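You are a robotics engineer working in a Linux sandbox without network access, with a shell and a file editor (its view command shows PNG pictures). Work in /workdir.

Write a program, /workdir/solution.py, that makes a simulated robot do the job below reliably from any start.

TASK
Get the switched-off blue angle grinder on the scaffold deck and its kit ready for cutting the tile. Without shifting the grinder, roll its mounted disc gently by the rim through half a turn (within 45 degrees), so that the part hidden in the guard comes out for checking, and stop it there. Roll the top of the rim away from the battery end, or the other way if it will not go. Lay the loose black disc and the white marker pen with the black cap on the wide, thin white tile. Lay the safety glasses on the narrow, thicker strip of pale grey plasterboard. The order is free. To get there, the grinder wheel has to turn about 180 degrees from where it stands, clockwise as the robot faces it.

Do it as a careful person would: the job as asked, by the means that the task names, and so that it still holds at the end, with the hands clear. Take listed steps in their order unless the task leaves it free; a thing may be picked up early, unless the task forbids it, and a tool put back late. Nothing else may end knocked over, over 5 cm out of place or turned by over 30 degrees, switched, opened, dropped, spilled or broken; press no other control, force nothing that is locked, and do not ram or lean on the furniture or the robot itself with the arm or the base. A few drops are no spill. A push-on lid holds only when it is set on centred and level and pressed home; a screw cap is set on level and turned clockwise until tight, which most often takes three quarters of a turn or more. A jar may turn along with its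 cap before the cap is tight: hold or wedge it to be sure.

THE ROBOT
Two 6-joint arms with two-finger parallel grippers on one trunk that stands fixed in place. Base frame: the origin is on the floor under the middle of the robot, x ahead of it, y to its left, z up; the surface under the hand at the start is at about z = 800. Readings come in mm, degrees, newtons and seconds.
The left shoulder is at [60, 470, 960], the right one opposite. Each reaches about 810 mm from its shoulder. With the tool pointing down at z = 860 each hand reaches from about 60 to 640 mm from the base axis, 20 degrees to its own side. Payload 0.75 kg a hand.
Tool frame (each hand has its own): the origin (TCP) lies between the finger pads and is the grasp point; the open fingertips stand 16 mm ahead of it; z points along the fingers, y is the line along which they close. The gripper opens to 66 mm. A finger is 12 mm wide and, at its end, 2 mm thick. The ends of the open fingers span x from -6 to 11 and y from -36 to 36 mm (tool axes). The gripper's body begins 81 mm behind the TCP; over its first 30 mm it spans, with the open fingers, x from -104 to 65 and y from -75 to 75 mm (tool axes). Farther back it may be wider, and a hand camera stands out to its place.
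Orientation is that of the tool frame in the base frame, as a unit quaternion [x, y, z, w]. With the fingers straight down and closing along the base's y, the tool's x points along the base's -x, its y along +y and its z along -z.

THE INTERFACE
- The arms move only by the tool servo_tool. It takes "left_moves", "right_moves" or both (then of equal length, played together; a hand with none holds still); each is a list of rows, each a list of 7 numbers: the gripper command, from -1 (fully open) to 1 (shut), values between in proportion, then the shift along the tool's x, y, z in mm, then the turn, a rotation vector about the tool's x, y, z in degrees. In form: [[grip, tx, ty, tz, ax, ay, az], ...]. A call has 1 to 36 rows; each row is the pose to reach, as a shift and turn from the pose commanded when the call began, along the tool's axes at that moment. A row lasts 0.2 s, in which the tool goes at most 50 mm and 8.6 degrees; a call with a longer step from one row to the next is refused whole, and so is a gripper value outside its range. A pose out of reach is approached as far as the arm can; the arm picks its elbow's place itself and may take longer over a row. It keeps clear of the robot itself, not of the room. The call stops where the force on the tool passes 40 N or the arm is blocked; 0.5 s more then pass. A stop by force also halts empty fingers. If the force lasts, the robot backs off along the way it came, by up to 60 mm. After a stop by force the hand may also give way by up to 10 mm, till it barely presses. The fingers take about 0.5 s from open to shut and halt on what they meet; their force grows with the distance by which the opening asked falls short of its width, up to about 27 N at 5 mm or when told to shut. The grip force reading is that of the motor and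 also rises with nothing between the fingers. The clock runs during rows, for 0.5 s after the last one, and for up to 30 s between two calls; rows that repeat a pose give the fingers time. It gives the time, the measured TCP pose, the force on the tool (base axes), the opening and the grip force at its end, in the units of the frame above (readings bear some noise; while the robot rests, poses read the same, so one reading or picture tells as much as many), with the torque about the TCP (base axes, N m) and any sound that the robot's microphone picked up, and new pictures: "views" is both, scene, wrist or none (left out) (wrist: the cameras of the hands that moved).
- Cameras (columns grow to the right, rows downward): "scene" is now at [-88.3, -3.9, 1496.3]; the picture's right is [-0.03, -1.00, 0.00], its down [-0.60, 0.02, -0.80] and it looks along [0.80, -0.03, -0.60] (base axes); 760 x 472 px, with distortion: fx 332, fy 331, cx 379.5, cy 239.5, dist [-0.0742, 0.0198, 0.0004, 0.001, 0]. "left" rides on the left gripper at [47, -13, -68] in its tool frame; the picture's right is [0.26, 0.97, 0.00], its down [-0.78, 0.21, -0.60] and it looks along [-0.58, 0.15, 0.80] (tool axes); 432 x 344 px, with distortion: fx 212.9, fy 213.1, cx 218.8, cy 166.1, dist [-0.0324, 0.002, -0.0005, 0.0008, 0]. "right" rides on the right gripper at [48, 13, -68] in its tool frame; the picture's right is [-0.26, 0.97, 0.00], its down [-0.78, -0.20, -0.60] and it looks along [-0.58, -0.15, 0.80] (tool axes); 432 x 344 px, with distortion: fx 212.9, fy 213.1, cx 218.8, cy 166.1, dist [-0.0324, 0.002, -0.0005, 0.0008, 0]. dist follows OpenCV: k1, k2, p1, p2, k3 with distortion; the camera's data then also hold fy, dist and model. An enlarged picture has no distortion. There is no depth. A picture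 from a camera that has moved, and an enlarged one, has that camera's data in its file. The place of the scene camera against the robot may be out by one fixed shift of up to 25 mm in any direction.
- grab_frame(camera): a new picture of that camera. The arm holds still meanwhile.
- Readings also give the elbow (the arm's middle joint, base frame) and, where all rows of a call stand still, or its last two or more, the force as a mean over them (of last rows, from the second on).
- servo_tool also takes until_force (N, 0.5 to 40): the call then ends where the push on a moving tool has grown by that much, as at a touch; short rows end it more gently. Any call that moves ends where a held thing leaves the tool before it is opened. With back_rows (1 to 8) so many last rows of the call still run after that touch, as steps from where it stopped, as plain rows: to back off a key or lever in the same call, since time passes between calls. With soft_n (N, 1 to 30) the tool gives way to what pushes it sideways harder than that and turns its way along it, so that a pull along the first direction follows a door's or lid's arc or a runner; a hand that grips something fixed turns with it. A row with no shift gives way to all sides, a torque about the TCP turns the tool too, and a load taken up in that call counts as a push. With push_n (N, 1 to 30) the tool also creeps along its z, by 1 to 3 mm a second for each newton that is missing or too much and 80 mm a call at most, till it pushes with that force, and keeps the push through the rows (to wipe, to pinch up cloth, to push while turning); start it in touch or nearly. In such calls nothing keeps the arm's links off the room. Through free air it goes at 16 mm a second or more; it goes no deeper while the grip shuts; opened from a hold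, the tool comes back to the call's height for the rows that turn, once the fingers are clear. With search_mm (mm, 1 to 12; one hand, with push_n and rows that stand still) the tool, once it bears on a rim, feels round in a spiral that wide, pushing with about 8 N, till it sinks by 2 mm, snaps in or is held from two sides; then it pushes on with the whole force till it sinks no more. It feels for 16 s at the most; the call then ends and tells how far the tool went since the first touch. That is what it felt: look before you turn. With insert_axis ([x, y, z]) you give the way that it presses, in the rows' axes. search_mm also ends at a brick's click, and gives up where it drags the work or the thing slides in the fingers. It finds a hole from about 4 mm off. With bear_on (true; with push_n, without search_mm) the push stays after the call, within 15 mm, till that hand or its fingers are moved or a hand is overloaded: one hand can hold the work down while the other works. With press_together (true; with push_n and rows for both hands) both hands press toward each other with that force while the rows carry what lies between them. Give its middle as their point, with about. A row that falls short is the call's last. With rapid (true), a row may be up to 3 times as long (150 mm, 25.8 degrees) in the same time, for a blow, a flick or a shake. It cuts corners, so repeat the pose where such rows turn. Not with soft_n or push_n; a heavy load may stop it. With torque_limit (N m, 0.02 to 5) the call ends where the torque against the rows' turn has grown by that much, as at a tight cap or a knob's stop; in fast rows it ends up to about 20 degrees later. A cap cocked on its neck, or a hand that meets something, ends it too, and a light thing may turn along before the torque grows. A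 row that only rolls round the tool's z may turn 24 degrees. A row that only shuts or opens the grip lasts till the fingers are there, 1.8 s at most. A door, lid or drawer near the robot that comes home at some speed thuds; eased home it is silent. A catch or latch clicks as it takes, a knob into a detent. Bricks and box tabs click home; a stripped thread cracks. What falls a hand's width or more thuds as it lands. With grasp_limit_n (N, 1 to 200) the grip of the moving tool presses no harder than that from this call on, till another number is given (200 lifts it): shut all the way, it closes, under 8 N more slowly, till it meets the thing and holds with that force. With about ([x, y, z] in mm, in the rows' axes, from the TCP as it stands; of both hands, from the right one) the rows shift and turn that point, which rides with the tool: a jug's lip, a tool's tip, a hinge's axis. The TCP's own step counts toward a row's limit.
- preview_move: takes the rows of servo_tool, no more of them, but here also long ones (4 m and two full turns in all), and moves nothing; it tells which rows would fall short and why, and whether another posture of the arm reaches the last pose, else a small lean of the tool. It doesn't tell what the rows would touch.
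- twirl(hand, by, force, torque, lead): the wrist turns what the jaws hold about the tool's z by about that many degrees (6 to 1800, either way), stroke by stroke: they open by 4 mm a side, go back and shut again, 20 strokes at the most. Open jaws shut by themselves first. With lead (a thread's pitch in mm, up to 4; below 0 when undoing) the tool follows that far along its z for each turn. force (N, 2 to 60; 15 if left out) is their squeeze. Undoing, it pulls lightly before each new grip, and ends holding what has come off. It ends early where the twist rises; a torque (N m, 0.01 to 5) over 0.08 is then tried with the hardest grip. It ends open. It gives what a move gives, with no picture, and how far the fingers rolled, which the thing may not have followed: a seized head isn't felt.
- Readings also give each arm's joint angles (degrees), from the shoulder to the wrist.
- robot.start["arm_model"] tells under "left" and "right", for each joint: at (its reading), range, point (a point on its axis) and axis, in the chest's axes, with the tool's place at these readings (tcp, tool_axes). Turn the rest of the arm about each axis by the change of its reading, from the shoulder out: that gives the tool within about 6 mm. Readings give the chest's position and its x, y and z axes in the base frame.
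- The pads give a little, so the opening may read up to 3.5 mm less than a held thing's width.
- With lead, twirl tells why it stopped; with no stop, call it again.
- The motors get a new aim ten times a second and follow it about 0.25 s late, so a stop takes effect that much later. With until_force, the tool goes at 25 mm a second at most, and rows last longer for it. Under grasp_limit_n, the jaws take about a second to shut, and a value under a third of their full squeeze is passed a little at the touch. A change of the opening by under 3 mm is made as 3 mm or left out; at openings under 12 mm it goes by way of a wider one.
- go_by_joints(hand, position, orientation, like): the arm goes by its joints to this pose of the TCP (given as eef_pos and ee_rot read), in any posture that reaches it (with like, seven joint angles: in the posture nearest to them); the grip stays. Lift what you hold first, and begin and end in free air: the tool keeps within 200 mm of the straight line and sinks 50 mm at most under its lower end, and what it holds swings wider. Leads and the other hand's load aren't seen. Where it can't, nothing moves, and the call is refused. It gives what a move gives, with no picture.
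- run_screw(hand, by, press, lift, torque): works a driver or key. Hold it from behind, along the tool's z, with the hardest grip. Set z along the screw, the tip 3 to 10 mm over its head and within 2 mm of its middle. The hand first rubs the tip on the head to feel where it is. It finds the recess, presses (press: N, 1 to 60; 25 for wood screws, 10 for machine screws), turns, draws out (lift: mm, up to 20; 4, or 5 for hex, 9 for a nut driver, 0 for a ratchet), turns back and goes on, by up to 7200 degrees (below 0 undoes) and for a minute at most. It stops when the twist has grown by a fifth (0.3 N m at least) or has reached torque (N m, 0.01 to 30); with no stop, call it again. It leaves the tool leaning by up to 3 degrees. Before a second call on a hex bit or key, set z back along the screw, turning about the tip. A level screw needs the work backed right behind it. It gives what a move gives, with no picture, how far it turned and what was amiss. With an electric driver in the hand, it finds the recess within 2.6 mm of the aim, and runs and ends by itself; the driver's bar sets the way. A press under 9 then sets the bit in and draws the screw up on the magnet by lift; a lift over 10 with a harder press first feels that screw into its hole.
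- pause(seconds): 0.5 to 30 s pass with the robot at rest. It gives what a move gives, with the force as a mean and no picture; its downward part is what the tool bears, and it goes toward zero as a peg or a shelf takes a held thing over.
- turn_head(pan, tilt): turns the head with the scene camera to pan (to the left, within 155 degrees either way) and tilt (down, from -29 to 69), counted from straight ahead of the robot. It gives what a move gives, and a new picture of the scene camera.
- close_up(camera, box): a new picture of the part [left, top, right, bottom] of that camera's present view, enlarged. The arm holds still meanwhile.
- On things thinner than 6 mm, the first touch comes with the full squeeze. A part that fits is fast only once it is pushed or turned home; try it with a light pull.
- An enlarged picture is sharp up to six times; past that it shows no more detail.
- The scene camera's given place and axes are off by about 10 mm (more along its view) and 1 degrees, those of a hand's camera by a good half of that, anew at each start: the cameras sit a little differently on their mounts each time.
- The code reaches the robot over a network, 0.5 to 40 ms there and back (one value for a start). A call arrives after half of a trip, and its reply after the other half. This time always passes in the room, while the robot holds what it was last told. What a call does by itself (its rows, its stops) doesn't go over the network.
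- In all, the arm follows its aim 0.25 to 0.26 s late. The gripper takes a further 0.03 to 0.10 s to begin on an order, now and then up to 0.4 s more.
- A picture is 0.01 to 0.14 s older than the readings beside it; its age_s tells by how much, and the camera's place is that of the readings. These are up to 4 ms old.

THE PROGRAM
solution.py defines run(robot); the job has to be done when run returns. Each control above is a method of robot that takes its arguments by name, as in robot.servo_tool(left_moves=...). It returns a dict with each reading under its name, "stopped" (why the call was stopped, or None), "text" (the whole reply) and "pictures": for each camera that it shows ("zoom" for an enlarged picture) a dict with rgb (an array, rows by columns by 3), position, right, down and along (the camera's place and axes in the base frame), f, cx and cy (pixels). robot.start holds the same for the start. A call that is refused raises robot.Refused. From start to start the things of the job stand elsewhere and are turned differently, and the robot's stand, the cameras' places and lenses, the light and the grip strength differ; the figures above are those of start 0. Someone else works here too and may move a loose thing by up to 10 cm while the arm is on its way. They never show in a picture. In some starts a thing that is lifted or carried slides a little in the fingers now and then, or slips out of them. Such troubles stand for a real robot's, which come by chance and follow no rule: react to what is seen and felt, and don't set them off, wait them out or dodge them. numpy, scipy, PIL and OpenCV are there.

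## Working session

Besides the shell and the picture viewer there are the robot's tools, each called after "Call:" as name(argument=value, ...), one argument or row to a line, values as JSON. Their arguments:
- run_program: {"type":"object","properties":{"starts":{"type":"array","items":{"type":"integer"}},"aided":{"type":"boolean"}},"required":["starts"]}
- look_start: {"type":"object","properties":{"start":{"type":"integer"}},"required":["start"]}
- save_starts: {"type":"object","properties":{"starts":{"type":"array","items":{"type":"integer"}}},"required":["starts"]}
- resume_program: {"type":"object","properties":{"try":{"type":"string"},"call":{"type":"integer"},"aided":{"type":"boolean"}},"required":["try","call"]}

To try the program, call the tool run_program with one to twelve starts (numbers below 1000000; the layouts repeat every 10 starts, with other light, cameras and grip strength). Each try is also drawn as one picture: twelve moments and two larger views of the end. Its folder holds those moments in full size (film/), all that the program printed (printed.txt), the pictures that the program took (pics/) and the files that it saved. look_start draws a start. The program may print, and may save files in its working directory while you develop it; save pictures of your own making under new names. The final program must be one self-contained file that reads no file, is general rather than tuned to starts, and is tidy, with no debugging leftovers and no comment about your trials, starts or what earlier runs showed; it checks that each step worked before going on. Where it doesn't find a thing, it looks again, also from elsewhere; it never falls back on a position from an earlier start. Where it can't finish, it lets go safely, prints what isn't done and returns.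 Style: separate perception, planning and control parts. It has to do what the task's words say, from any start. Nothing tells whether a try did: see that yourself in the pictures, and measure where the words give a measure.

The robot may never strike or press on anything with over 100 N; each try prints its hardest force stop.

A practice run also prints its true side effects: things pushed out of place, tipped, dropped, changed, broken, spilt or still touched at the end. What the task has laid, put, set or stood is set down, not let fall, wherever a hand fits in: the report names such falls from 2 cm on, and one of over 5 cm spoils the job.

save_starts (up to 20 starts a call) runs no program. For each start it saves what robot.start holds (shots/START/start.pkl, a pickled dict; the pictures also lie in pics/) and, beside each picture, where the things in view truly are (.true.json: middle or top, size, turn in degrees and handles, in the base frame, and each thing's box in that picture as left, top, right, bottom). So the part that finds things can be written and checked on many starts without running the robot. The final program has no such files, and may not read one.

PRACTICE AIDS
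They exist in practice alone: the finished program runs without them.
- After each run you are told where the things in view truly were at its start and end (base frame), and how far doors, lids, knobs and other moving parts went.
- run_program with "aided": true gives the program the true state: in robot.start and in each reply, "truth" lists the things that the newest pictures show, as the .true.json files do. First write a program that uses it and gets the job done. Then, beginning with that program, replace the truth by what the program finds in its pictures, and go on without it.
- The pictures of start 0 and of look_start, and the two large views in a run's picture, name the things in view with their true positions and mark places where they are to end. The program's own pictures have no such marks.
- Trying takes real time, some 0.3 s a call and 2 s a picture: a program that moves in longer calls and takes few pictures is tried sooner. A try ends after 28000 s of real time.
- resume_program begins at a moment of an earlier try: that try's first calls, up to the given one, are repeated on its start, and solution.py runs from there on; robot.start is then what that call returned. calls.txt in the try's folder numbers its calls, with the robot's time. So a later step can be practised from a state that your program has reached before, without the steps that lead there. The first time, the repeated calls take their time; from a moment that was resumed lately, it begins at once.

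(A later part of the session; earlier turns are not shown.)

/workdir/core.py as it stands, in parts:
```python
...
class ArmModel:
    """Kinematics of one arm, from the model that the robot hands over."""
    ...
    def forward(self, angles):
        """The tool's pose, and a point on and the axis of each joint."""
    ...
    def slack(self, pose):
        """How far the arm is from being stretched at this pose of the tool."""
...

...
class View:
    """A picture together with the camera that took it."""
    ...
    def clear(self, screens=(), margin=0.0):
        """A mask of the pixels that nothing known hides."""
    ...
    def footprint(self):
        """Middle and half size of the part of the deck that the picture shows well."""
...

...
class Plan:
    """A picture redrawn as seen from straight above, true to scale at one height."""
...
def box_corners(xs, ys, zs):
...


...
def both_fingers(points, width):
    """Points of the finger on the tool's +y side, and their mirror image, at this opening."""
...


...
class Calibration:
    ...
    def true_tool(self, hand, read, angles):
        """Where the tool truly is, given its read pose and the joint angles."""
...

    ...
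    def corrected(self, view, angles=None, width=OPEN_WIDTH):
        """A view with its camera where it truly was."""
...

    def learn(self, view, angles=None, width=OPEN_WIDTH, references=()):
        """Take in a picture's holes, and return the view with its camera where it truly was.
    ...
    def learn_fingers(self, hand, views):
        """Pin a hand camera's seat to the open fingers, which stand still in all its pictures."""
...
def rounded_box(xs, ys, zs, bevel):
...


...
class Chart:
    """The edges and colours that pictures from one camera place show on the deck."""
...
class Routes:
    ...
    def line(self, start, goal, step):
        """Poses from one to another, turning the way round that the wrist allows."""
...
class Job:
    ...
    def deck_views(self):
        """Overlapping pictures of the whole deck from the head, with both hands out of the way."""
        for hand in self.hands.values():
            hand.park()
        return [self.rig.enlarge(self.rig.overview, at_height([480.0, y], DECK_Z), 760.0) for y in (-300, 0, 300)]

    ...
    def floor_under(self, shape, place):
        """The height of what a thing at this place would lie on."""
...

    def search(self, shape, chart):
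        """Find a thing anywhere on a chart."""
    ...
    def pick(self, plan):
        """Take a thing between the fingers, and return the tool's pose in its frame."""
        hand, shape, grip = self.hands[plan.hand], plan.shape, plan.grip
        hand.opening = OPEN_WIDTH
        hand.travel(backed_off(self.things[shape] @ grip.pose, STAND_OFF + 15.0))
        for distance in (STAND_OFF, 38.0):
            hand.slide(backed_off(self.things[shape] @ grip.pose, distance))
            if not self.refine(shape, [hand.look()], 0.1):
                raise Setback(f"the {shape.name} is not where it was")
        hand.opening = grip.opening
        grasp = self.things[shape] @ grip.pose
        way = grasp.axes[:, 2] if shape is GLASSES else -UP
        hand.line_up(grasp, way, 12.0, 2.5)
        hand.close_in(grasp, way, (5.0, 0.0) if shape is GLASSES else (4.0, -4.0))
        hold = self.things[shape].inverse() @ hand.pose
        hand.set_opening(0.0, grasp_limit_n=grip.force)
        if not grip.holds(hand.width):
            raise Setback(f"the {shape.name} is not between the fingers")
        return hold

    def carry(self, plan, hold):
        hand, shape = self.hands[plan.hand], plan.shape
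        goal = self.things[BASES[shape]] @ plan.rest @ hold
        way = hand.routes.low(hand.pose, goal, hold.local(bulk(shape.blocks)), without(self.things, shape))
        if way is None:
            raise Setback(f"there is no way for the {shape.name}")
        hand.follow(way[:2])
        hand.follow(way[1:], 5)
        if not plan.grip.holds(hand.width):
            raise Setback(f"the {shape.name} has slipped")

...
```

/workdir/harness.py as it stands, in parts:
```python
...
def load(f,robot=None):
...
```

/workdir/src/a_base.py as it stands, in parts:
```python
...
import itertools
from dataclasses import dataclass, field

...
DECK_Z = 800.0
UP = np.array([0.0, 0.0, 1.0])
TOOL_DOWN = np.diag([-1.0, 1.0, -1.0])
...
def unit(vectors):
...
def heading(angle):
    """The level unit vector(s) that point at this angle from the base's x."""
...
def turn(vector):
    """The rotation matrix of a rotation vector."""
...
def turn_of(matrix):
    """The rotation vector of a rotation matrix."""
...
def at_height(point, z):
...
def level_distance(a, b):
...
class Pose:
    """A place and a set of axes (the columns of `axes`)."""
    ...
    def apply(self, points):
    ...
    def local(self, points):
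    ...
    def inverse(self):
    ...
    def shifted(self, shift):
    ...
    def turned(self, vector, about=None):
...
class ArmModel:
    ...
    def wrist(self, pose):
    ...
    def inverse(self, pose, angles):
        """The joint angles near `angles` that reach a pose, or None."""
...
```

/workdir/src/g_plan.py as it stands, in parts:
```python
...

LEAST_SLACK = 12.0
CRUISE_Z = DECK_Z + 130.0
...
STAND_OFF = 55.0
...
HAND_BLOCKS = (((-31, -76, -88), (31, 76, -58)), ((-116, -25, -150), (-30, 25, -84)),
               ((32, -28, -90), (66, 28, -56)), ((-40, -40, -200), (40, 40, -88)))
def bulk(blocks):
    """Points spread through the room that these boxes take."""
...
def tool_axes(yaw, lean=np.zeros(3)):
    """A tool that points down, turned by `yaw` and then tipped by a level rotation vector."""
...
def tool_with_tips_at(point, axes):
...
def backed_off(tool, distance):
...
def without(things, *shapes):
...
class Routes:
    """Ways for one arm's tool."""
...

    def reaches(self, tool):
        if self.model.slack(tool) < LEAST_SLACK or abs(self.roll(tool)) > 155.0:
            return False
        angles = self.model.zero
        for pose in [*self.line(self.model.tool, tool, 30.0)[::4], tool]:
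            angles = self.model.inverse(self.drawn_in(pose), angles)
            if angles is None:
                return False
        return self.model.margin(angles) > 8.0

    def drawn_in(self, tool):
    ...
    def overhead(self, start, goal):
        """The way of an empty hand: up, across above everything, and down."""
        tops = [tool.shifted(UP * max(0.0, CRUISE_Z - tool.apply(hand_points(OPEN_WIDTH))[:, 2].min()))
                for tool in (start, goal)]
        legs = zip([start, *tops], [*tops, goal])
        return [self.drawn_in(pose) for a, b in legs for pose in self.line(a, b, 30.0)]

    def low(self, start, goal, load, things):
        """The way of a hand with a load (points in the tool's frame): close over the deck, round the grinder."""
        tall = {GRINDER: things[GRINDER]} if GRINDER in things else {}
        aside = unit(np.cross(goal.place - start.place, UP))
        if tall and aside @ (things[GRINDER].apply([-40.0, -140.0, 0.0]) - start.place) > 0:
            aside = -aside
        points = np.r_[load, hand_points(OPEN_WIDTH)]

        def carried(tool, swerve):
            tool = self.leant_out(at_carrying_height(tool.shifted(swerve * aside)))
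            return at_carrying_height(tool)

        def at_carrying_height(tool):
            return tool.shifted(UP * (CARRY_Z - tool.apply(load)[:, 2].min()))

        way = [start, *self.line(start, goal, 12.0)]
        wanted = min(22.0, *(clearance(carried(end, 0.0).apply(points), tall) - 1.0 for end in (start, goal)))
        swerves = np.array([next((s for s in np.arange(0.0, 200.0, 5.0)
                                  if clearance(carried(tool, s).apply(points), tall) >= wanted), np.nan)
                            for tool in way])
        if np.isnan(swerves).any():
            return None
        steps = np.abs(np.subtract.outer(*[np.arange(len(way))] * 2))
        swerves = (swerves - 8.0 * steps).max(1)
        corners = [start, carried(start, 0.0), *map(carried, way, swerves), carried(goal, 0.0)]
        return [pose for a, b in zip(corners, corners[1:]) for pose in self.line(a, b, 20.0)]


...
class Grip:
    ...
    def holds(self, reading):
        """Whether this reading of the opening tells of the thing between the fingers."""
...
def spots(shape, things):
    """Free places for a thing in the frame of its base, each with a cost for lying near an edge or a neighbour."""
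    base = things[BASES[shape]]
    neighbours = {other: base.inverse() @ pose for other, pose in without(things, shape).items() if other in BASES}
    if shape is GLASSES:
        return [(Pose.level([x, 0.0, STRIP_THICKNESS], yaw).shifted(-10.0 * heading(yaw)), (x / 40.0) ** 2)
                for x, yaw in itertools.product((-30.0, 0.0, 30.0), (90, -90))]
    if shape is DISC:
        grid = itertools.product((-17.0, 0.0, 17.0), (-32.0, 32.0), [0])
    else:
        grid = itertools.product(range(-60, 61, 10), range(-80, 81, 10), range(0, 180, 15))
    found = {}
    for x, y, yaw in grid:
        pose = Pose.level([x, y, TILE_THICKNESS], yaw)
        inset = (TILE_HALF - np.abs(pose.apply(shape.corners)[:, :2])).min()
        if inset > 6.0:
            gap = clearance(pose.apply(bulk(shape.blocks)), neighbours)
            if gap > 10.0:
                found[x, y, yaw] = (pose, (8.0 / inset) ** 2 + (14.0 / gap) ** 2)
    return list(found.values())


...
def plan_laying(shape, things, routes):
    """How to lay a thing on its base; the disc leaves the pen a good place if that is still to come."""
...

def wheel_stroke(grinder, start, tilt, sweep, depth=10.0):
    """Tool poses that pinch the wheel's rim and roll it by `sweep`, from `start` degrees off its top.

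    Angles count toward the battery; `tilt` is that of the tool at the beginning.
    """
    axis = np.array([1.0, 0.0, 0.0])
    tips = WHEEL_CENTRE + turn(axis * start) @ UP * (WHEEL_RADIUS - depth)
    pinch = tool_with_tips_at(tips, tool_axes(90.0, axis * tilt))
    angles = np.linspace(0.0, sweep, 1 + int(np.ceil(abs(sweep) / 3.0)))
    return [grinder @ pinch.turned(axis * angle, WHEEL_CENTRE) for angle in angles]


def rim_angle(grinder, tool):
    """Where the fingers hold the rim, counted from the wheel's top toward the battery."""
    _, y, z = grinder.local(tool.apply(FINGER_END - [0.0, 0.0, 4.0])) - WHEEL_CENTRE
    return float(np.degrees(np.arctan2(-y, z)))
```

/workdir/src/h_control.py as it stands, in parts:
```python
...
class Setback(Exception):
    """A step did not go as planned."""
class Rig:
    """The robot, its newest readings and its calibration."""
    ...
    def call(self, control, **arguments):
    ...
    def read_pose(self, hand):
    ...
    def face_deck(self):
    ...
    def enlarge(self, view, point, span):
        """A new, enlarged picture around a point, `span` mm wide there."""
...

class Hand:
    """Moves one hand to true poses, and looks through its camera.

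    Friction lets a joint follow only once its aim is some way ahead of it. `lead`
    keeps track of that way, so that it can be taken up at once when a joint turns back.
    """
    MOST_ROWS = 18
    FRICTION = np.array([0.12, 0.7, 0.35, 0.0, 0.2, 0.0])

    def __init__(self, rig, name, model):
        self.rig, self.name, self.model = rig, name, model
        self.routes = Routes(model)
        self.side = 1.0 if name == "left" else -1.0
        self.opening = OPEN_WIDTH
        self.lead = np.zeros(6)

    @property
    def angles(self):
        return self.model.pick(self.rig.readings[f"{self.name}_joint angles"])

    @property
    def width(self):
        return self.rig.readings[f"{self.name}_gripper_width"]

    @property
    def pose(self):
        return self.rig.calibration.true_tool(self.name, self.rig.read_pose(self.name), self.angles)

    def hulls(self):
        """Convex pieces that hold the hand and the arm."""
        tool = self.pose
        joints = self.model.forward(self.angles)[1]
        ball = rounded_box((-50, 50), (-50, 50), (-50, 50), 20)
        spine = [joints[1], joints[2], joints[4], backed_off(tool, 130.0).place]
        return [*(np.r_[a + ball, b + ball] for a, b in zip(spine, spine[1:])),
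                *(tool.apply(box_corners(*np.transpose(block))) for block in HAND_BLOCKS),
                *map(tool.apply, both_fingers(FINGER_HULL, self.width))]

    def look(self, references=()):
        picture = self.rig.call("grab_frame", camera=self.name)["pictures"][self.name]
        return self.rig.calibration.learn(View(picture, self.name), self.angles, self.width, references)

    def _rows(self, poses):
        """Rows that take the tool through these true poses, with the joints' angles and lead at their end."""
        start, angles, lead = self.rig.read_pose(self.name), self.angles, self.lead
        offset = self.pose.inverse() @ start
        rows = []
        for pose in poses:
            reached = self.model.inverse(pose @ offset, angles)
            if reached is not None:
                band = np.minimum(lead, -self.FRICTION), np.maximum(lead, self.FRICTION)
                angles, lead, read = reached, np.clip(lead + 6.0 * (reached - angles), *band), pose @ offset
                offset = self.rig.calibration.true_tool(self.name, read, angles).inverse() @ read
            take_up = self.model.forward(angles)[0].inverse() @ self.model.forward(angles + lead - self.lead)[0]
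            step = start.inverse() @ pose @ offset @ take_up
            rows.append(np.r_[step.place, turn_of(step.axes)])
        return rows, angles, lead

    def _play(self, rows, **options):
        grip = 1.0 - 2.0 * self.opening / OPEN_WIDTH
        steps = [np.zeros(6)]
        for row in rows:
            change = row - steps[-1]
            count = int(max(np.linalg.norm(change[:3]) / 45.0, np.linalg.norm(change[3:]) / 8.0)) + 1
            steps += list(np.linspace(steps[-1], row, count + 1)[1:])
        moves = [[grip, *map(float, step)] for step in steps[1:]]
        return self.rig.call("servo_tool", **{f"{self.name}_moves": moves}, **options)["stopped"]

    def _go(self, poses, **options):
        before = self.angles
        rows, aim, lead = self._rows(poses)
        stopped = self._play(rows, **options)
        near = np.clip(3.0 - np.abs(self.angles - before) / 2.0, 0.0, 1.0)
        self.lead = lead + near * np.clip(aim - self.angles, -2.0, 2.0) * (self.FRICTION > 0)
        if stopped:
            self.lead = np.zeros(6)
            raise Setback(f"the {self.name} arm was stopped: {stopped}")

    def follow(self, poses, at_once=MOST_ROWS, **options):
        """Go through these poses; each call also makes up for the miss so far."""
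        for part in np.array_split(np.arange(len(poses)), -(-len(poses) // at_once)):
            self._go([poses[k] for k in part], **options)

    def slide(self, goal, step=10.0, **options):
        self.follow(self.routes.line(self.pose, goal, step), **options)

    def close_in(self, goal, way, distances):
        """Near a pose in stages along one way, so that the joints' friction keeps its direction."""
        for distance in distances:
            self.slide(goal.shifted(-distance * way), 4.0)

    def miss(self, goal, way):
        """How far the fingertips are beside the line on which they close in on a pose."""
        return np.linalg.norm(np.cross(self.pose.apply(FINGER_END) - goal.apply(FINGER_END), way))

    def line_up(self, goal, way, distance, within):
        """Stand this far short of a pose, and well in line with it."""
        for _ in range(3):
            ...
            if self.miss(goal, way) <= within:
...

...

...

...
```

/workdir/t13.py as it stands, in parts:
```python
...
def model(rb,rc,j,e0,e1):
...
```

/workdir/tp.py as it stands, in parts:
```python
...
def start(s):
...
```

Call:
run_program(
  starts=[8,1,12],
  aided=true,
)

```text
start 8: the program ran to its end; ended at 124 s after 132 calls; force stops 0; side effects: none; picture: runs/013_start8/film.png
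truly, at the start (base frame, mm): grinder wheel middle [485.0, -148.0, 851.0], turned to -0.0 degrees (shut 0.0, open 360.0); grinding disc middle [572.0, -277.0, 803.0], turned 30.0 degrees; wall tile middle [413.0, 95.0, 803.0], turned 6.0 degrees; marker pen middle [593.0, -16.0, 809.0], turned 21.0 degrees; safety glasses middle [386.0, 303.0, 813.0], turned 107.0 degrees; plasterboard strip middle [673.0, 178.0, 810.0], turned -122.0 degrees; angle grinder switch middle [394.0, -248.0, 877.0], turned to -0.0 degrees (shut 0.0, open 60.0); angle grinder middle [396.0, -267.0, 836.0], turned 67.0 degrees; battery pack middle [336.0, -373.0, 845.0], turned 67.0 degrees; pack A catch middle [316.0, -422.0, 844.0], turned to -0.0 degrees (shut 0.0, open 28.0); steel square middle [660.0, 86.0, 802.0], turned -22.0 degrees
truly, at the end (base frame, mm): grinder wheel middle [485.0, -148.0, 851.0], turned to -0.0 degrees (shut 0.0, open 360.0); grinding disc middle [572.0, -277.0, 803.0], turned 30.0 degrees; wall tile middle [413.0, 95.0, 803.0], turned 6.0 degrees; marker pen middle [593.0, -16.0, 809.0], turned 21.0 degrees; safety glasses middle [386.0, 303.0, 813.0], turned 107.0 degrees; plasterboard strip middle [673.0, 178.0, 810.0], turned -122.0 degrees; tape measure middle [705.0, -304.0, 818.0], turned -40.0 degrees; spirit level middle [830.0, -281.0, 826.0], turned 86.0 degrees; steel square middle [660.0, 86.0, 802.0], turned -22.0 degrees; angle grinder middle [396.0, -267.0, 836.0], turned 67.0 degrees; angle grinder switch middle [394.0, -248.0, 877.0], turned to -0.0 degrees (shut 0.0, open 60.0); carpenter pencil middle [680.0, -550.0, 803.0], turned 0.0 degrees; screwdriver direction switch middle [668.0, 581.0, 855.0], turned to -0.0 degrees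 (shut 0.0, open 60.0); cordless screwdriver middle [694.0, 593.0, 824.0], turned 144.0 degrees; battery pack middle [336.0, -373.0, 845.0], turned 67.0 degrees; cordless screwdriver chuck middle [596.0, 628.0, 824.0], turned to -0.0 degrees (shut 0.0, open 360.0)
truly, parts that move: grinder wheel turns from 0 (shut) to 360 (open) degrees: -0 at the start, -0 to -0 on the way, -0 at the end; angle grinder switch turns from 0 (shut) to 60 (open) degrees: -0 at the start, -0 to -0 on the way, -0 at the end; pack A catch turns from 0 (shut) to 28 (open) degrees: -0 at the start, -0 to -0 on the way, -0 at the end; cordless screwdriver chuck turns from 0 (shut) to 360 (open) degrees: -0 at the start, -0 to -0 on the way, -0 at the end; screwdriver direction switch turns from 0 (shut) to 60 (open) degrees: -0 at the start, -0 to -0 on the way, -0 at the end

start 1: the program ran to its end; ended at 121 s after 132 calls; force stops 1, the hardest at 40 N; side effects: none; picture: runs/013_start1/film.png
truly, at the start (base frame, mm): grinder wheel middle [435.0, -198.0, 851.0], turned to -0.0 degrees (shut 0.0, open 360.0); grinding disc middle [522.0, -327.0, 803.0], turned 30.0 degrees; wall tile middle [371.0, 37.0, 803.0], turned 112.0 degrees; marker pen middle [544.0, -171.0, 809.0], turned -101.0 degrees; safety glasses middle [398.0, 261.0, 813.0], turned -178.0 degrees; plasterboard strip middle [623.0, 128.0, 810.0], turned -122.0 degrees; angle grinder switch middle [344.0, -298.0, 877.0], turned to -0.0 degrees (shut 0.0, open 60.0); angle grinder middle [346.0, -317.0, 836.0], turned 67.0 degrees; battery pack middle [286.0, -423.0, 845.0], turned 67.0 degrees; steel square middle [610.0, 36.0, 802.0], turned -22.0 degrees; pack A catch middle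 [266.0, -472.0, 844.0], turned to -0.0 degrees (shut 0.0, open 28.0); tape measure middle [655.0, -354.0, 818.0], turned -40.0 degrees
truly, at the end (base frame, mm): grinder wheel middle [435.0, -198.0, 851.0], turned to -0.0 degrees (shut 0.0, open 360.0); grinding disc middle [522.0, -327.0, 803.0], turned 30.0 degrees; wall tile middle [371.0, 37.0, 803.0], turned 112.0 degrees; marker pen middle [544.0, -171.0, 809.0], turned -101.0 degrees; safety glasses middle [398.0, 261.0, 813.0], turned -178.0 degrees; plasterboard strip middle [623.0, 128.0, 810.0], turned -122.0 degrees; spirit level middle [780.0, -331.0, 826.0], turned 86.0 degrees; tape measure middle [655.0, -354.0, 818.0], turned -40.0 degrees; screwdriver direction switch middle [618.0, 531.0, 855.0], turned to -0.0 degrees (shut 0.0, open 60.0); cordless screwdriver middle [644.0, 543.0, 824.0], turned 144.0 degrees; steel square middle [610.0, 36.0, 802.0], turned -22.0 degrees; cordless screwdriver chuck middle [546.0, 578.0, 824.0], turned to -0.0 degrees (shut 0.0, open 360.0); carpenter pencil middle [630.0, -600.0, 803.0], turned 0.0 degrees; angle grinder switch middle [344.0, -298.0, 877.0], turned to -0.0 degrees (shut 0.0, open 60.0); angle grinder middle [346.0, -317.0, 836.0], turned 67.0 degrees; hammer middle [665.0, 660.0, 815.0], turned 138.0 degrees
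truly, parts that move: grinder wheel turns from 0 (shut) to 360 (open) degrees: -0 at the start, -0 to -0 on the way, -0 at the end; angle grinder switch turns from 0 (shut) to 60 (open) degrees: -0 at the start, -0 to -0 on the way, -0 at the end; pack A catch turns from 0 (shut) to 28 (open) degrees: -0 at the start, -0 to -0 on the way, -0 at the end; cordless screwdriver chuck turns from 0 (shut) to 360 (open) degrees: -0 at the start, -0 to -0 on the way, -0 at the end; screwdriver direction switch turns from 0 (shut) to 60 (open) degrees: -0 at the start, -0 to -0 on the way, -0 at the end

start 12: the program ran to its end; ended at 120 s after 132 calls; force stops 0; side effects: none; picture: runs/013_start12/film.png
truly, at the start (base frame, mm): grinder wheel middle [435.0, -148.0, 851.0], turned to -0.0 degrees (shut 0.0, open 360.0); grinding disc middle [522.0, -277.0, 803.0], turned 30.0 degrees; wall tile middle [362.0, 92.0, 803.0], turned 106.0 degrees; marker pen middle [560.0, -66.0, 809.0], turned -36.0 degrees; safety glasses middle [373.0, 349.0, 813.0], turned 118.0 degrees; plasterboard strip middle [623.0, 178.0, 810.0], turned -122.0 degrees; angle grinder switch middle [344.0, -248.0, 877.0], turned to -0.0 degrees (shut 0.0, open 60.0); angle grinder middle [346.0, -267.0, 836.0], turned 67.0 degrees; battery pack middle [286.0, -373.0, 845.0], turned 67.0 degrees; pack A catch middle [266.0, -422.0, 844.0], turned to -0.0 degrees (shut 0.0, open 28.0); tape measure middle [655.0, -304.0, 818.0], turned -40.0 degrees; steel square middle [610.0, 86.0, 802.0], turned -22.0 degrees; spirit level middle [780.0, -281.0, 826.0], turned 86.0 degrees
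truly, at the end (base frame, mm): grinder wheel middle [435.0, -148.0, 851.0], turned to -0.0 degrees (shut 0.0, open 360.0); grinding disc middle [522.0, -277.0, 803.0], turned 30.0 degrees; wall tile middle [362.0, 92.0, 803.0], turned 106.0 degrees; marker pen middle [560.0, -66.0, 809.0], turned -36.0 degrees; safety glasses middle [373.0, 349.0, 813.0], turned 118.0 degrees; plasterboard strip middle [623.0, 178.0, 810.0], turned -122.0 degrees; tape measure middle [655.0, -304.0, 818.0], turned -40.0 degrees; spirit level middle [780.0, -281.0, 826.0], turned 86.0 degrees; steel square middle [610.0, 86.0, 802.0], turned -22.0 degrees; carpenter pencil middle [630.0, -550.0, 803.0], turned 0.0 degrees; cordless screwdriver middle [644.0, 593.0, 824.0], turned 144.0 degrees; angle grinder middle [346.0, -267.0, 836.0], turned 67.0 degrees; angle grinder switch middle [344.0, -248.0, 877.0], turned to -0.0 degrees (shut 0.0, open 60.0); cordless screwdriver chuck middle [546.0, 628.0, 824.0], turned to -0.0 degrees (shut 0.0, open 360.0); battery pack middle [286.0, -373.0, 845.0], turned 67.0 degrees; pack A catch middle [266.0, -422.0, 844.0], turned to -0.0 degrees (shut 0.0, open 28.0)
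truly, parts that move: grinder wheel turns from 0 (shut) to 360 (open) degrees: -0 at the start, -0 to -0 on the way, -0 at the end; angle grinder switch turns from 0 (shut) to 60 (open) degrees: -0 at the start, -0 to -0 on the way, -0 at the end; pack A catch turns from 0 (shut) to 28 (open) degrees: -0 at the start, -0 to -0 on the way, -0 at the end; screwdriver direction switch turns from 0 (shut) to 60 (open) degrees: -0 at the start, -0 to -0 on the way, -0 at the end; cordless screwdriver chuck turns from 0 (shut) to 360 (open) degrees: -0 at the start, -0 to -0 on the way, -0 at the end
```

```bash
cd /workdir && grep -n -i stop runs/013_start1/calls.txt; cat > t18.py <<'EOF'
from tp import *
W,H=300,130
im=np.full((H*9,W*4,3),255,np.uint8)
for si,s in enumerate((8,1,12)):
    D=pickle.load(open(f'runs/013_start{s}/data.pkl','rb')); st,_=start(s)
    for ri,r in enumerate((360,570,660)):
        for n,col in (('left',(200,0,0)),('right',(0,0,220))):
            L=np.array([d[2][n][0]-d[2][n][1] for d in D if d[0]==r]); m=ArmModel(st,n)
            q=[d[2][n][1] for d in D if d[0]==r]
            up=np.r_[L[19:22],L[[37,40]]]; dn=np.r_[L[33:36],L[[39,41]]]
            print(s,r,n[0],'slack %d..%d'%tuple(np.percentile([m.slack(m.forward(x)[0]) for x in q],(0,100))),'band slow',np.round(L[32:36].mean(0)-L[18:22].mean(0),2)*10,'fast',np.round(L[[39,41]].mean(0)-L[[37,40]].mean(0),2)*10)
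            for k,jn in enumerate((0,1,2,4)):
                o=np.array([k*W,(si*3+ri)*H]); y=L[:,jn]-np.median(L[:,jn])
                for g in (-2,-1,0,1,2): cv2.line(im,(o[0]+5,o[1]+H//2-g*28),(o[0]+W-5,o[1]+H//2-g*28),(215,215,215),1)
                cv2.polylines(im,[np.c_[o[0]+5+np.arange(len(y))*7,o[1]+H//2-y*28].astype(np.int32)],False,col,1,cv2.LINE_AA)
cv2.imwrite('tmp/m1.png',im)
EOF
OMP_NUM_THREADS=1 python3 t18.py
```

```text
8 360 l slack 251..273 band slow [ 2.2 17.3  8.8  2.2  3.1  2.5] fast [-0.  17.5  9.   8.   5.5 -3. ]
8 360 r slack 250..273 band slow [ 1.5 19.8  6.8  2.3  5.6 -3. ] fast [ 2.5 21.5  7.5  5.   8.   1. ]
8 570 l slack 10..17 band slow [ 3.  23.5 -0.   2.5  2.6  4.5] fast [ 2.5 23.5  5.5  5.   0.   0.5]
8 570 r slack 8..16 band slow [ 2.2 29.7 -7.   4.2  7.1  2.7] fast [ 2.  22.5  8.5  3.  -1.   1. ]
8 660 l slack 17..25 band slow [ 3.2 26.   4.7  3.   3.3  5.7] fast [ 1.5 25.   9.5  8.   2.  -0.5]
8 660 r slack 17..26 band slow [ 2.5 28.2  4.5  2.2  2.8  2.5] fast [ 1.5 28.   4.   3.   7.5  2.5]
1 360 l slack 250..274 band slow [ 1.2 15.3 11.   2.2  5.6  1.7] fast [ 4.  17.  10.5  2.   7.5  5. ]
1 360 r slack 250..273 band slow [ 2.  17.3  7.8  1.7  5.3  0.2] fast [ 3.5 15.  11.   2.5  5.   7.5]
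1 570 l slack 10..19 band slow [ 2.7 25.   0.2  1.5  6.1  3. ] fast [ 2.  21.5 13.5  3.   1.   1.5]
1 570 r slack 10..16 band slow [ 3.  27.   0.2  2.5  4.1  0.2] fast [ 3.  20.  14.5  5.  -3.5  3. ]
1 660 l slack 15..25 band slow [ 1.7 28.  -2.   4.5  5.3 -0. ] fast [15.5 44.  30.  19.5 27.  14. ]
1 660 r slack 18..26 band slow [ 2.7 26.2  1.7  3.5  5.3  0.7] fast [14.5 39.5 38.  18.  21.  15. ]
12 360 l slack 251..274 band slow [ 4.  19.5  6.8  1.   7.8  4.7] fast [ 4.  20.  10.5  5.5  5.5  3. ]
12 360 r slack 250..274 band slow [ 1.2 16.3  9.3  4.5  4.1 -1. ] fast [ 1.  19.5  8.   6.   6.5 -1. ]
12 570 l slack 9..16 band slow [ 4.5 18.  13.5  1.  -2.9  1.2] fast [ 4.  30.   0.   4.   6.5  2. ]
12 570 r slack 8..16 band slow [ 2.7 24.7 -1.5  2.7  6.6 -0.3] fast [ 4.5 28.5 -8.   4.   9.5  5.5]
12 660 l slack 16..24 band slow [ 3.5 25.5  2.   4.2  2.1 -0. ] fast [ 2.5 23.5 12.   5.5  2.  -0.5]
12 660 r slack 16..25 band slow [ 2.  23.5  5.5  3.   0.8 -1. ] fast [ 2.  24.5  5.   4.5  5.  -1.5]
```

View /workdir/tmp/m1.png

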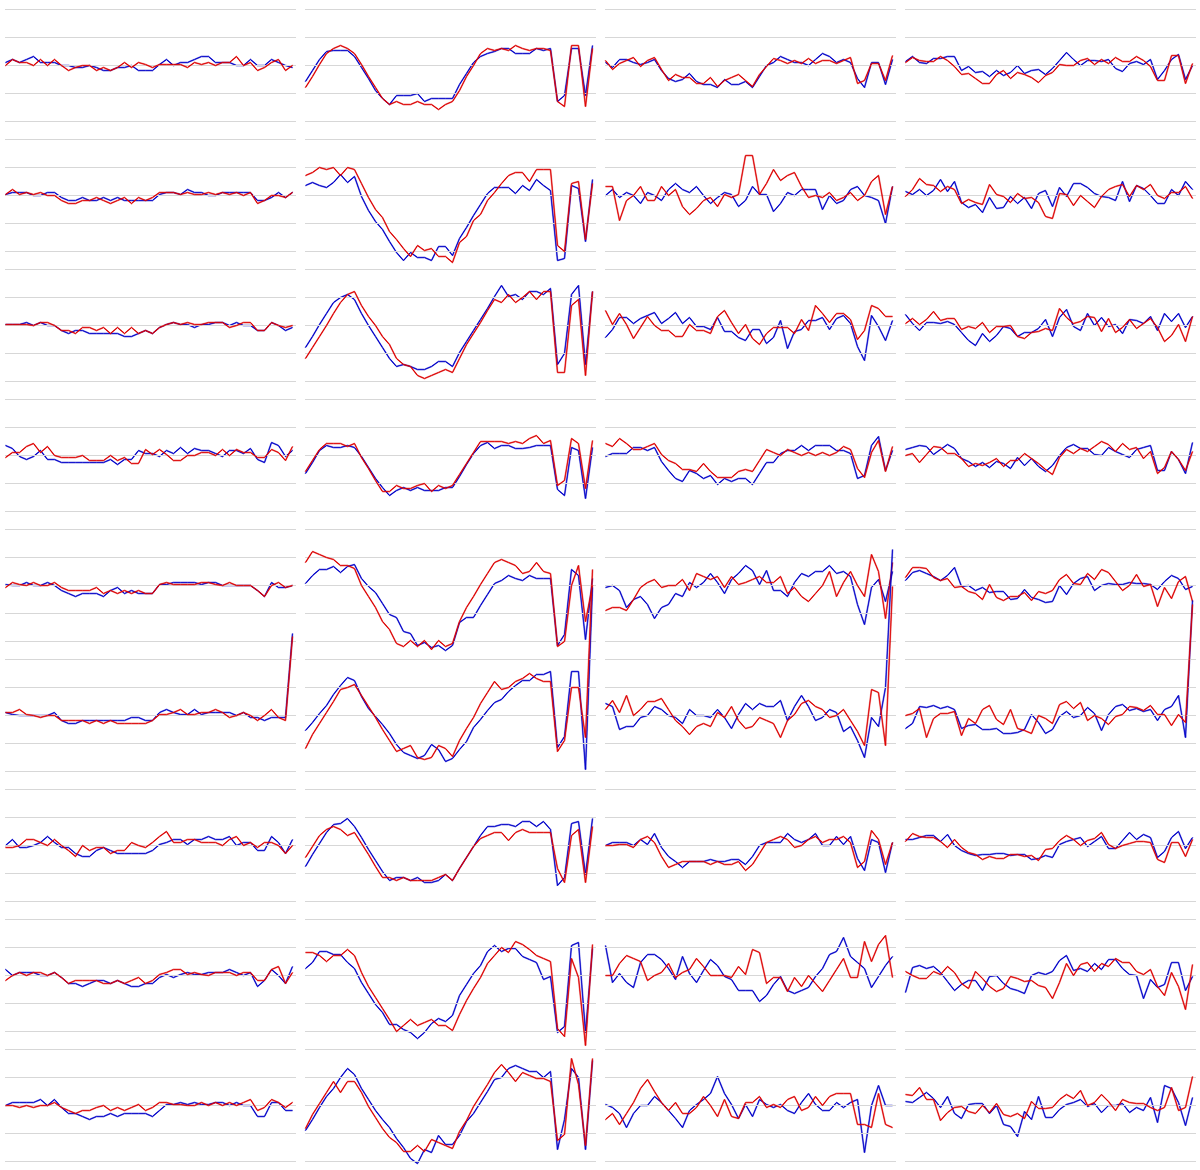

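```bash
cd /workdir && python3 - <<'EOF'
s=open('src/h_control.py').read()
a=s.index("class Hand:")
s=s[:a]+'''class Hand:
    """Moves one hand to true poses, and looks through its camera.

    Friction lets a joint follow only once its aim is some way ahead of it. `lead`
    keeps track of that way, so that it can be taken up at once when a joint turns back.
    """
    FRICTION = np.array([0.12, 0.5, 0.35, 0.1, 0.22, 0.0])
    FRICTION_BY_REACH = np.array([0.0, 0.75, 0.0, 0.0, 0.0, 0.0])
    MOST_WIND_UP = np.array([0.0, 1.0, 0.5, 0.0, 0.0, 0.0])

    def __init__(self, rig, name, model):
        self.rig, self.name, self.model = rig, name, model
        self.routes = Routes(model)
        self.side = 1.0 if name == "left" else -1.0
        self.opening = OPEN_WIDTH
        self.lead = np.zeros(6)

    @property
    def angles(self):
        return self.model.pick(self.rig.readings[f"{self.name}_joint angles"])

    @property
    def width(self):
        return self.rig.readings[f"{self.name}_gripper_width"]

    @property
    def pose(self):
        return self.rig.calibration.true_tool(self.name, self.rig.read_pose(self.name), self.angles)

    def hulls(self):
        """Convex pieces that hold the hand and the arm."""
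        tool = self.pose
        joints = self.model.forward(self.angles)[1]
        ball = rounded_box((-50, 50), (-50, 50), (-50, 50), 20)
        spine = [joints[1], joints[2], joints[4], backed_off(tool, 130.0).place]
        return [*(np.r_[a + ball, b + ball] for a, b in zip(spine, spine[1:])),
                *(tool.apply(box_corners(*np.transpose(block))) for block in HAND_BLOCKS),
                *map(tool.apply, both_fingers(FINGER_HULL, self.width))]

    def look(self, references=()):
        picture = self.rig.call("grab_frame", camera=self.name)["pictures"][self.name]
        return self.rig.calibration.learn(View(picture, self.name), self.angles, self.width, references)

    def _friction(self, tool):
        reach = level_distance(self.model.wrist(tool), self.model.shoulder) / self.model.span
        return self.FRICTION + reach * self.FRICTION_BY_REACH

    def _rows(self, poses):
        """Rows that take the tool through these true poses, with the joints' angles and lead at their end."""
        start, angles, lead = self.rig.read_pose(self.name), self.angles, self.lead
        offset = self.pose.inverse() @ start
        rows = []
        for pose in poses:
            reached = self.model.inverse(pose @ offset, angles)
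            if reached is not None:
                friction = self._friction(pose)
                lead = np.clip(lead + 6.0 * (reached - angles), np.minimum(lead, -friction), np.maximum(lead, friction))
                angles, read = reached, pose @ offset
                offset = self.rig.calibration.true_tool(self.name, read, angles).inverse() @ read
            take_up = self.model.forward(angles)[0].inverse() @ self.model.forward(angles + lead - self.lead)[0]
            step = start.inverse() @ pose @ offset @ take_up
            rows.append(np.r_[step.place, turn_of(step.axes)])
        return rows, angles, lead

    def _play(self, rows, **options):
        grip = 1.0 - 2.0 * self.opening / OPEN_WIDTH
        steps = [np.zeros(6)]
        for row in rows:
            change = row - steps[-1]
            count = int(max(np.linalg.norm(change[:3]) / 45.0, np.linalg.norm(change[3:]) / 8.0)) + 1
            steps += list(np.linspace(steps[-1], row, count + 1)[1:])
        moves = [[grip, *map(float, step)] for step in steps[1:]]
        return self.rig.call("servo_tool", **{f"{self.name}_moves": moves}, **options)["stopped"]

    def _go(self, poses):
        """One call through these poses; returns why it was stopped, or None."""
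        before = self.angles
        rows, aim, lead = self._rows(poses)
        stopped = self._play(rows)
        friction, way, gone = self._friction(self.pose), np.sign(lead), self.angles - before
        short = np.abs(gone) < 4.0
        ahead = way * (lead + short * (aim - self.angles))
        ahead = np.where(way * gone > 0.15, np.maximum(ahead, np.minimum(way * lead, friction)), ahead)
        self.lead = np.zeros(6) if stopped else way * np.clip(ahead, -friction, friction + short * self.MOST_WIND_UP)
        return stopped

    def follow(self, poses, at_once=16):
        """Go through these poses; each call also makes up for the miss so far.

        On a stretched arm the joints' friction alone can read as enough force for a
        stop, so such a stop is believed only when it comes again.
        """
        for part in np.array_split(np.arange(len(poses)), -(-len(poses) // at_once)):
            leg = [poses[k] for k in part]
            stopped = self._go(leg)
            if stopped and "force" in stopped and self.model.slack(self.pose) < 90.0:
                nearest = np.argmin([np.linalg.norm(pose.place - self.pose.place) for pose in leg])
                corners = [self.pose, *leg[nearest:]]
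                stopped = self._go(self.routes.through(corners, 15.0))
            if stopped:
                raise Setback(f"the {self.name} arm {stopped}")

    def slide(self, goal, step=10.0):
        self.follow(self.routes.line(self.pose, goal, step))

    def close_in(self, goal, way, distances):
        """Near a pose in stages along one way, so that the joints' friction keeps its direction."""
        for distance in distances:
            self.slide(goal.shifted(-distance * way), 4.0)

    def miss(self, goal, way):
        """How far the fingertips are beside the line on which they close in on a pose."""
        return np.linalg.norm(np.cross(self.pose.apply(FINGER_END) - goal.apply(FINGER_END), way))

    def line_up(self, goal, way, distance, within):
        """Stand this far short of a pose, and well in line with it."""
        for _ in range(4):
            self.close_in(goal, way, distance + np.array([12.0, 6.0, 0.0]))
            if self.miss(goal, way) <= within:
                return
            self.slide(goal.shifted(-(distance + 22.0) * way))
        raise Setback(f"the {self.name} hand does not get in line")

    def draw_back(self, distance=STAND_OFF):
        """Take the fingers off what they have let go of."""
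        start = self.pose
        way = unit(UP - 2.0 * start.axes[:, 2])
        self.close_in(start, -way, (6.0, 22.0))
        self.slide(self.routes.drawn_in(start.shifted(distance * way)))

    def travel(self, goal):
        self.follow(self.routes.overhead(self.pose, goal))

    def set_opening(self, opening, **options):
        self.opening = min(opening, OPEN_WIDTH)
        self._play([np.zeros(6)] * 3, **options)

    def park(self):
        rest = Pose(np.array([300.0, 540.0 * self.side, DECK_Z + 280.0]), TOOL_DOWN)
        if level_distance(self.pose.place, rest.place) > 30.0:
            self.travel(rest)


'''
open('src/h_control.py','w').write(s)

s=open('src/g_plan.py').read()
s=s.replace('''    def reaches(self, tool):''','''    def through(self, corners, step):
        return [pose for a, b in zip(corners, corners[1:]) for pose in self.line(a, b, step)]

    def reaches(self, tool):''')
s=s.replace('''        legs = zip([start, *tops], [*tops, goal])
        return [self.drawn_in(pose) for a, b in legs for pose in self.line(a, b, 30.0)]''','''        return [self.drawn_in(pose) for pose in self.through([start, *tops, goal], 30.0)]''')
s=s.replace("        return [pose for a, b in zip(corners, corners[1:]) for pose in self.line(a, b, 20.0)]\n","        return self.through(corners, 20.0)\n")
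s=s.replace("LEAST_SLACK = 12.0","LEAST_SLACK = 16.0")
s=s.replace("range(-60, 61, 10), range(-80, 81, 10)","range(-60, 61, 10), range(-80, 81, 10)")
a=s.index("def wheel_stroke"); b=s.index("def rim_angle")
s=s[:a]+'''def wheel_pinch(grinder, model, start, sweep):
    """The pose in which the tool pinches the wheel's rim `start` degrees off its top, to roll it by `sweep`.

    Angles count toward the battery. The tool is as upright as the arm's reach allows.
    """
    axis = np.array([1.0, 0.0, 0.0])
    tips = WHEEL_CENTRE + turn(axis * start) @ UP * (WHEEL_RADIUS - 10.0)
    for tilt in sorted(range(-30, 31, 3), key=abs):
        pinch = grinder @ tool_with_tips_at(tips, tool_axes(90.0, axis * (tilt - sweep / 2)))
        if all(model.slack(backed_off(tool, 25.0)) > LEAST_SLACK + 10.0 for tool in wheel_arc(grinder, pinch, sweep)):
            return pinch
    return None


def wheel_arc(grinder, pinch, sweep):
    """The poses of a tool that rolls with the wheel."""
    angles = np.linspace(0.0, sweep, 1 + int(np.ceil(abs(sweep) / 2.5)))
    return [pinch.turned(grinder.axes[:, 0] * angle, grinder.apply(WHEEL_CENTRE)) for angle in angles]


'''+s[b:]
open('src/g_plan.py','w').write(s)
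EOF
cat > src/i_job.py <<'EOF'
# =============================================================================
# The job
# =============================================================================

WORK_CENTRE, WORK_HALF = np.array([520.0, 0.0, DECK_Z]), np.array([290.0, 580.0])

# Poses that show the deck to the left hand's camera: x, y, yaw, lean and the way of the lean.
TOUR = ((430, 330, 0, 0, 0), (430, 220, -45, 0, 0), (400, 150, -100, 0, 0), (400, 150, -160, 0, 0),
        (400, 200, -90, 20, -90), (480, 130, -30, 30, -30), (420, 200, 20, 20, 90), (400, 220, 70, 0, 0))

HALF_TURN, STROKE = 180.0, 38.0
MOST_TRIES = 8


class Job:
    def __init__(self, robot):
        self.rig = Rig(robot)
        self.hands = self.rig.hands
        self.things = {}
        self.load = None
        self.rolled = 0.0
        self.direction = 1.0

    # ---- Looking ----

    def deck_views(self):
        """Overlapping pictures of the whole deck from the head, with both hands out of the way."""
        for hand in self.hands.values():
            hand.park()
        return [self.rig.enlarge(self.rig.overview, at_height([480.0, y], DECK_Z), 760.0) for y in (-300, 0, 300)]

    def tour(self, hand):
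        """Take a hand's camera to several places over the deck."""
        for x, y, yaw, lean, way in TOUR:
            axes = tool_axes(yaw * hand.side, lean * np.cross(heading(way * hand.side), UP))
            hand.travel(Pose(np.array([x, y * hand.side, DECK_Z + 175.0]), axes))
            yield

    def calibrate(self):
        calibration = self.rig.calibration
        self.rig.face_deck()
        overviews = self.deck_views()
        for view in overviews:
            calibration.learn(view)
        for hand in self.hands.values():
            references = [Plan(view, *view.footprint(), 3.0, DECK_Z) for view in map(calibration.corrected, overviews)]
            views = []
            for _ in self.tour(hand):
                views.append(hand.look(() if views else references))
            calibration.learn_fingers(hand.name, views)
            hand.park()

    def survey(self):
        """Find all the things anew from the head."""
        views = [self.rig.calibration.corrected(view) for view in self.deck_views()]
        chart = Chart(views, WORK_CENTRE, WORK_HALF)
        known, self.things = self.things, {}
        for shape in THINGS:
            pose = search(shape, chart, self.things, known.get(shape))
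            if pose is not None:
                self.things[shape] = pose

    def refine(self, shape, views):
        """Sharpen a thing's pose from close pictures."""
        fit = fit_thing(shape, self.things[shape], views, self.things)
        if fit.support < shape.least_support:
            raise Setback(f"the {shape.name} is not where it was")
        self.things[shape] = fit.pose

    def undone(self):
        """The things whose part of the job is still to do."""
        wheel = [GRINDER] if abs(self.rolled) < HALF_TURN - 8.0 else []
        return [shape for shape in BASES if not is_laid(shape, self.things)] + wheel

    # ---- Laying things on their bases ----

    def lay(self, shape):
        plan = plan_laying(shape, self.things, {name: hand.routes for name, hand in self.hands.items()})
        if plan is None:
            raise Setback(f"no hand can take the {shape.name} to the {BASES[shape].name}")
        hand = self.hands[plan.hand]
        hold = self.pick(hand, shape, plan.grip)
        goal = self.things[BASES[shape]] @ plan.rest @ hold.pose
        self.carry(hand, shape, hold, goal)
        self.set_down(hand, shape, hold, goal)

    def pick(self, hand, shape, grip):
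        """Take a thing between the fingers, and return the grip as it has turned out."""
        hand.opening = OPEN_WIDTH
        hand.travel(backed_off(self.things[shape] @ grip.pose, STAND_OFF + 15.0))
        for distance in (STAND_OFF, 38.0):
            hand.slide(backed_off(self.things[shape] @ grip.pose, distance))
            self.refine(shape, [hand.look()])
        hand.opening = grip.opening
        grasp = self.things[shape] @ grip.pose
        if shape is GLASSES:
            hand.line_up(grasp, grasp.axes[:, 2], 14.0, 3.0)
            hand.close_in(grasp, grasp.axes[:, 2], (6.0, 0.0))
        else:
            hand.line_up(grasp, -UP, 12.0, 2.5)
            hand.close_in(grasp, -UP, (5.0, -2.0))
            hand.opening = grip.width + 6.0
            hand.close_in(grasp, -UP, (-3.0,))
        hand.set_opening(0.0, grasp_limit_n=grip.force)
        if not grip.holds(hand.width):
            raise Setback(f"the {shape.name} is not between the fingers")
        lowered = (hand.pose.place - grasp.place)[2]
        hold = replace(grip, pose=grip.pose.shifted(self.things[shape].axes[2] * lowered))
        self.load = (hand, shape, hold)
        return hold

    def carry(self, hand, shape, hold, goal):
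        way = hand.routes.low(hand.pose, goal, hold.pose.local(bulk(shape.blocks)), without(self.things, shape))
        if way is None:
            raise Setback(f"there is no way for the {shape.name}")
        hand.follow(way[:2])
        hand.follow(way[1:], 5)
        if not hold.holds(hand.width):
            raise Setback(f"the {shape.name} has slipped")

    def set_down(self, hand, shape, hold, goal):
        hand.close_in(goal, -UP, (14.0, 6.0, -1.0))
        self.things[shape] = hand.pose @ hold.pose.inverse()
        self.load = None
        hand.set_opening(hold.width + 14.0)
        hand.draw_back()

    # ---- Rolling the wheel ----

    def roll_wheel(self):
        hand = max(self.hands.values(), key=lambda h: -level_distance(h.model.shoulder, self.things[GRINDER].place))
        self.study_wheel(hand)
        while GRINDER in self.undone():
            sweep = np.clip(self.direction * HALF_TURN - self.rolled, -STROKE, STROKE)
            if self.stroke(hand, sweep) / sweep < 0.3:
                self.direction = -self.direction
                raise Setback("the wheel will not go this way")

    def study_wheel(self, hand):
        hand.opening = OPEN_WIDTH
        views = []
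        for yaw in (0.0, 45.0, 90.0):
            tool = self.things[GRINDER] @ Pose(WHEEL_CENTRE + UP * 95.0 - 25.0 * heading(yaw), tool_axes(yaw))
            hand.travel(hand.routes.drawn_in(tool))
            views.append(hand.look())
        self.refine(GRINDER, views)

    def stroke(self, hand, sweep):
        """Pinch the rim, roll it and let go; returns how far the fingers took it."""
        grinder = self.things[GRINDER]
        pinch = wheel_pinch(grinder, hand.model, -2.0 - sweep / 2, sweep)
        if pinch is None:
            raise Setback("the wheel is out of reach")
        hand.slide(backed_off(pinch, 36.0), 15.0)
        hand.opening = 22.0
        hand.line_up(pinch, pinch.axes[:, 2], 14.0, 2.5)
        hand.close_in(pinch, pinch.axes[:, 2], (6.0, 0.0))
        hand.set_opening(0.0, grasp_limit_n=8.0)
        if not 2.0 < hand.width < WHEEL_THICKNESS + 5.0:
            raise Setback("the wheel's rim is not between the fingers")
        before = rim_angle(grinder, hand.pose)
        try:
            hand.follow(wheel_arc(grinder, hand.pose, sweep)[1:], 20)
        finally:
            gone = rim_angle(grinder, hand.pose) - before
            self.rolled += gone
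        hand.set_opening(22.0)
        hand.slide(backed_off(hand.pose, 30.0), 6.0)
        return gone

    # ---- The whole ----

    def let_go(self):
        """Put down what a hand still holds, and lift the hands clear."""
        if self.load:
            hand, shape, hold = self.load
            if hold.holds(hand.width):
                held = hand.pose @ hold.pose.inverse()
                drop = held.apply(shape.corners)[:, 2].min() - floor_under(shape, held, self.things)
                self.set_down(hand, shape, hold, hand.pose.shifted(-drop * UP))
            self.load = None
        for hand in self.hands.values():
            if hand.pose.place[2] < CRUISE_Z:
                hand.set_opening(hand.width + 14.0)
                hand.draw_back()

    def work(self):
        self.calibrate()
        tries = dict.fromkeys([*BASES, GRINDER], 0)
        while True:
            self.survey()
            steps = [shape for shape in self.undone() if tries[shape] < MOST_TRIES]
            if not steps:
                return
            shape = min(steps, key=lambda step: tries[step] // 3)
            tries[shape] += 1
            try:
                for needed in {shape, BASES.get(shape, shape), GRINDER} - set(self.things):
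                    raise Setback(f"the {needed.name} is not to be seen")
                self.roll_wheel() if shape is GRINDER else self.lay(shape)
            except Setback as setback:
                print(f"Setback: {setback}.")
                self.let_go()
EOF
python3 - <<'EOF'
s=open('/workdir/src/a_base.py').read()
s=s.replace("from dataclasses import dataclass, field","from dataclasses import dataclass, field, replace")
open('/workdir/src/a_base.py','w').write(s)
EOF
```

```text
(no output)
```

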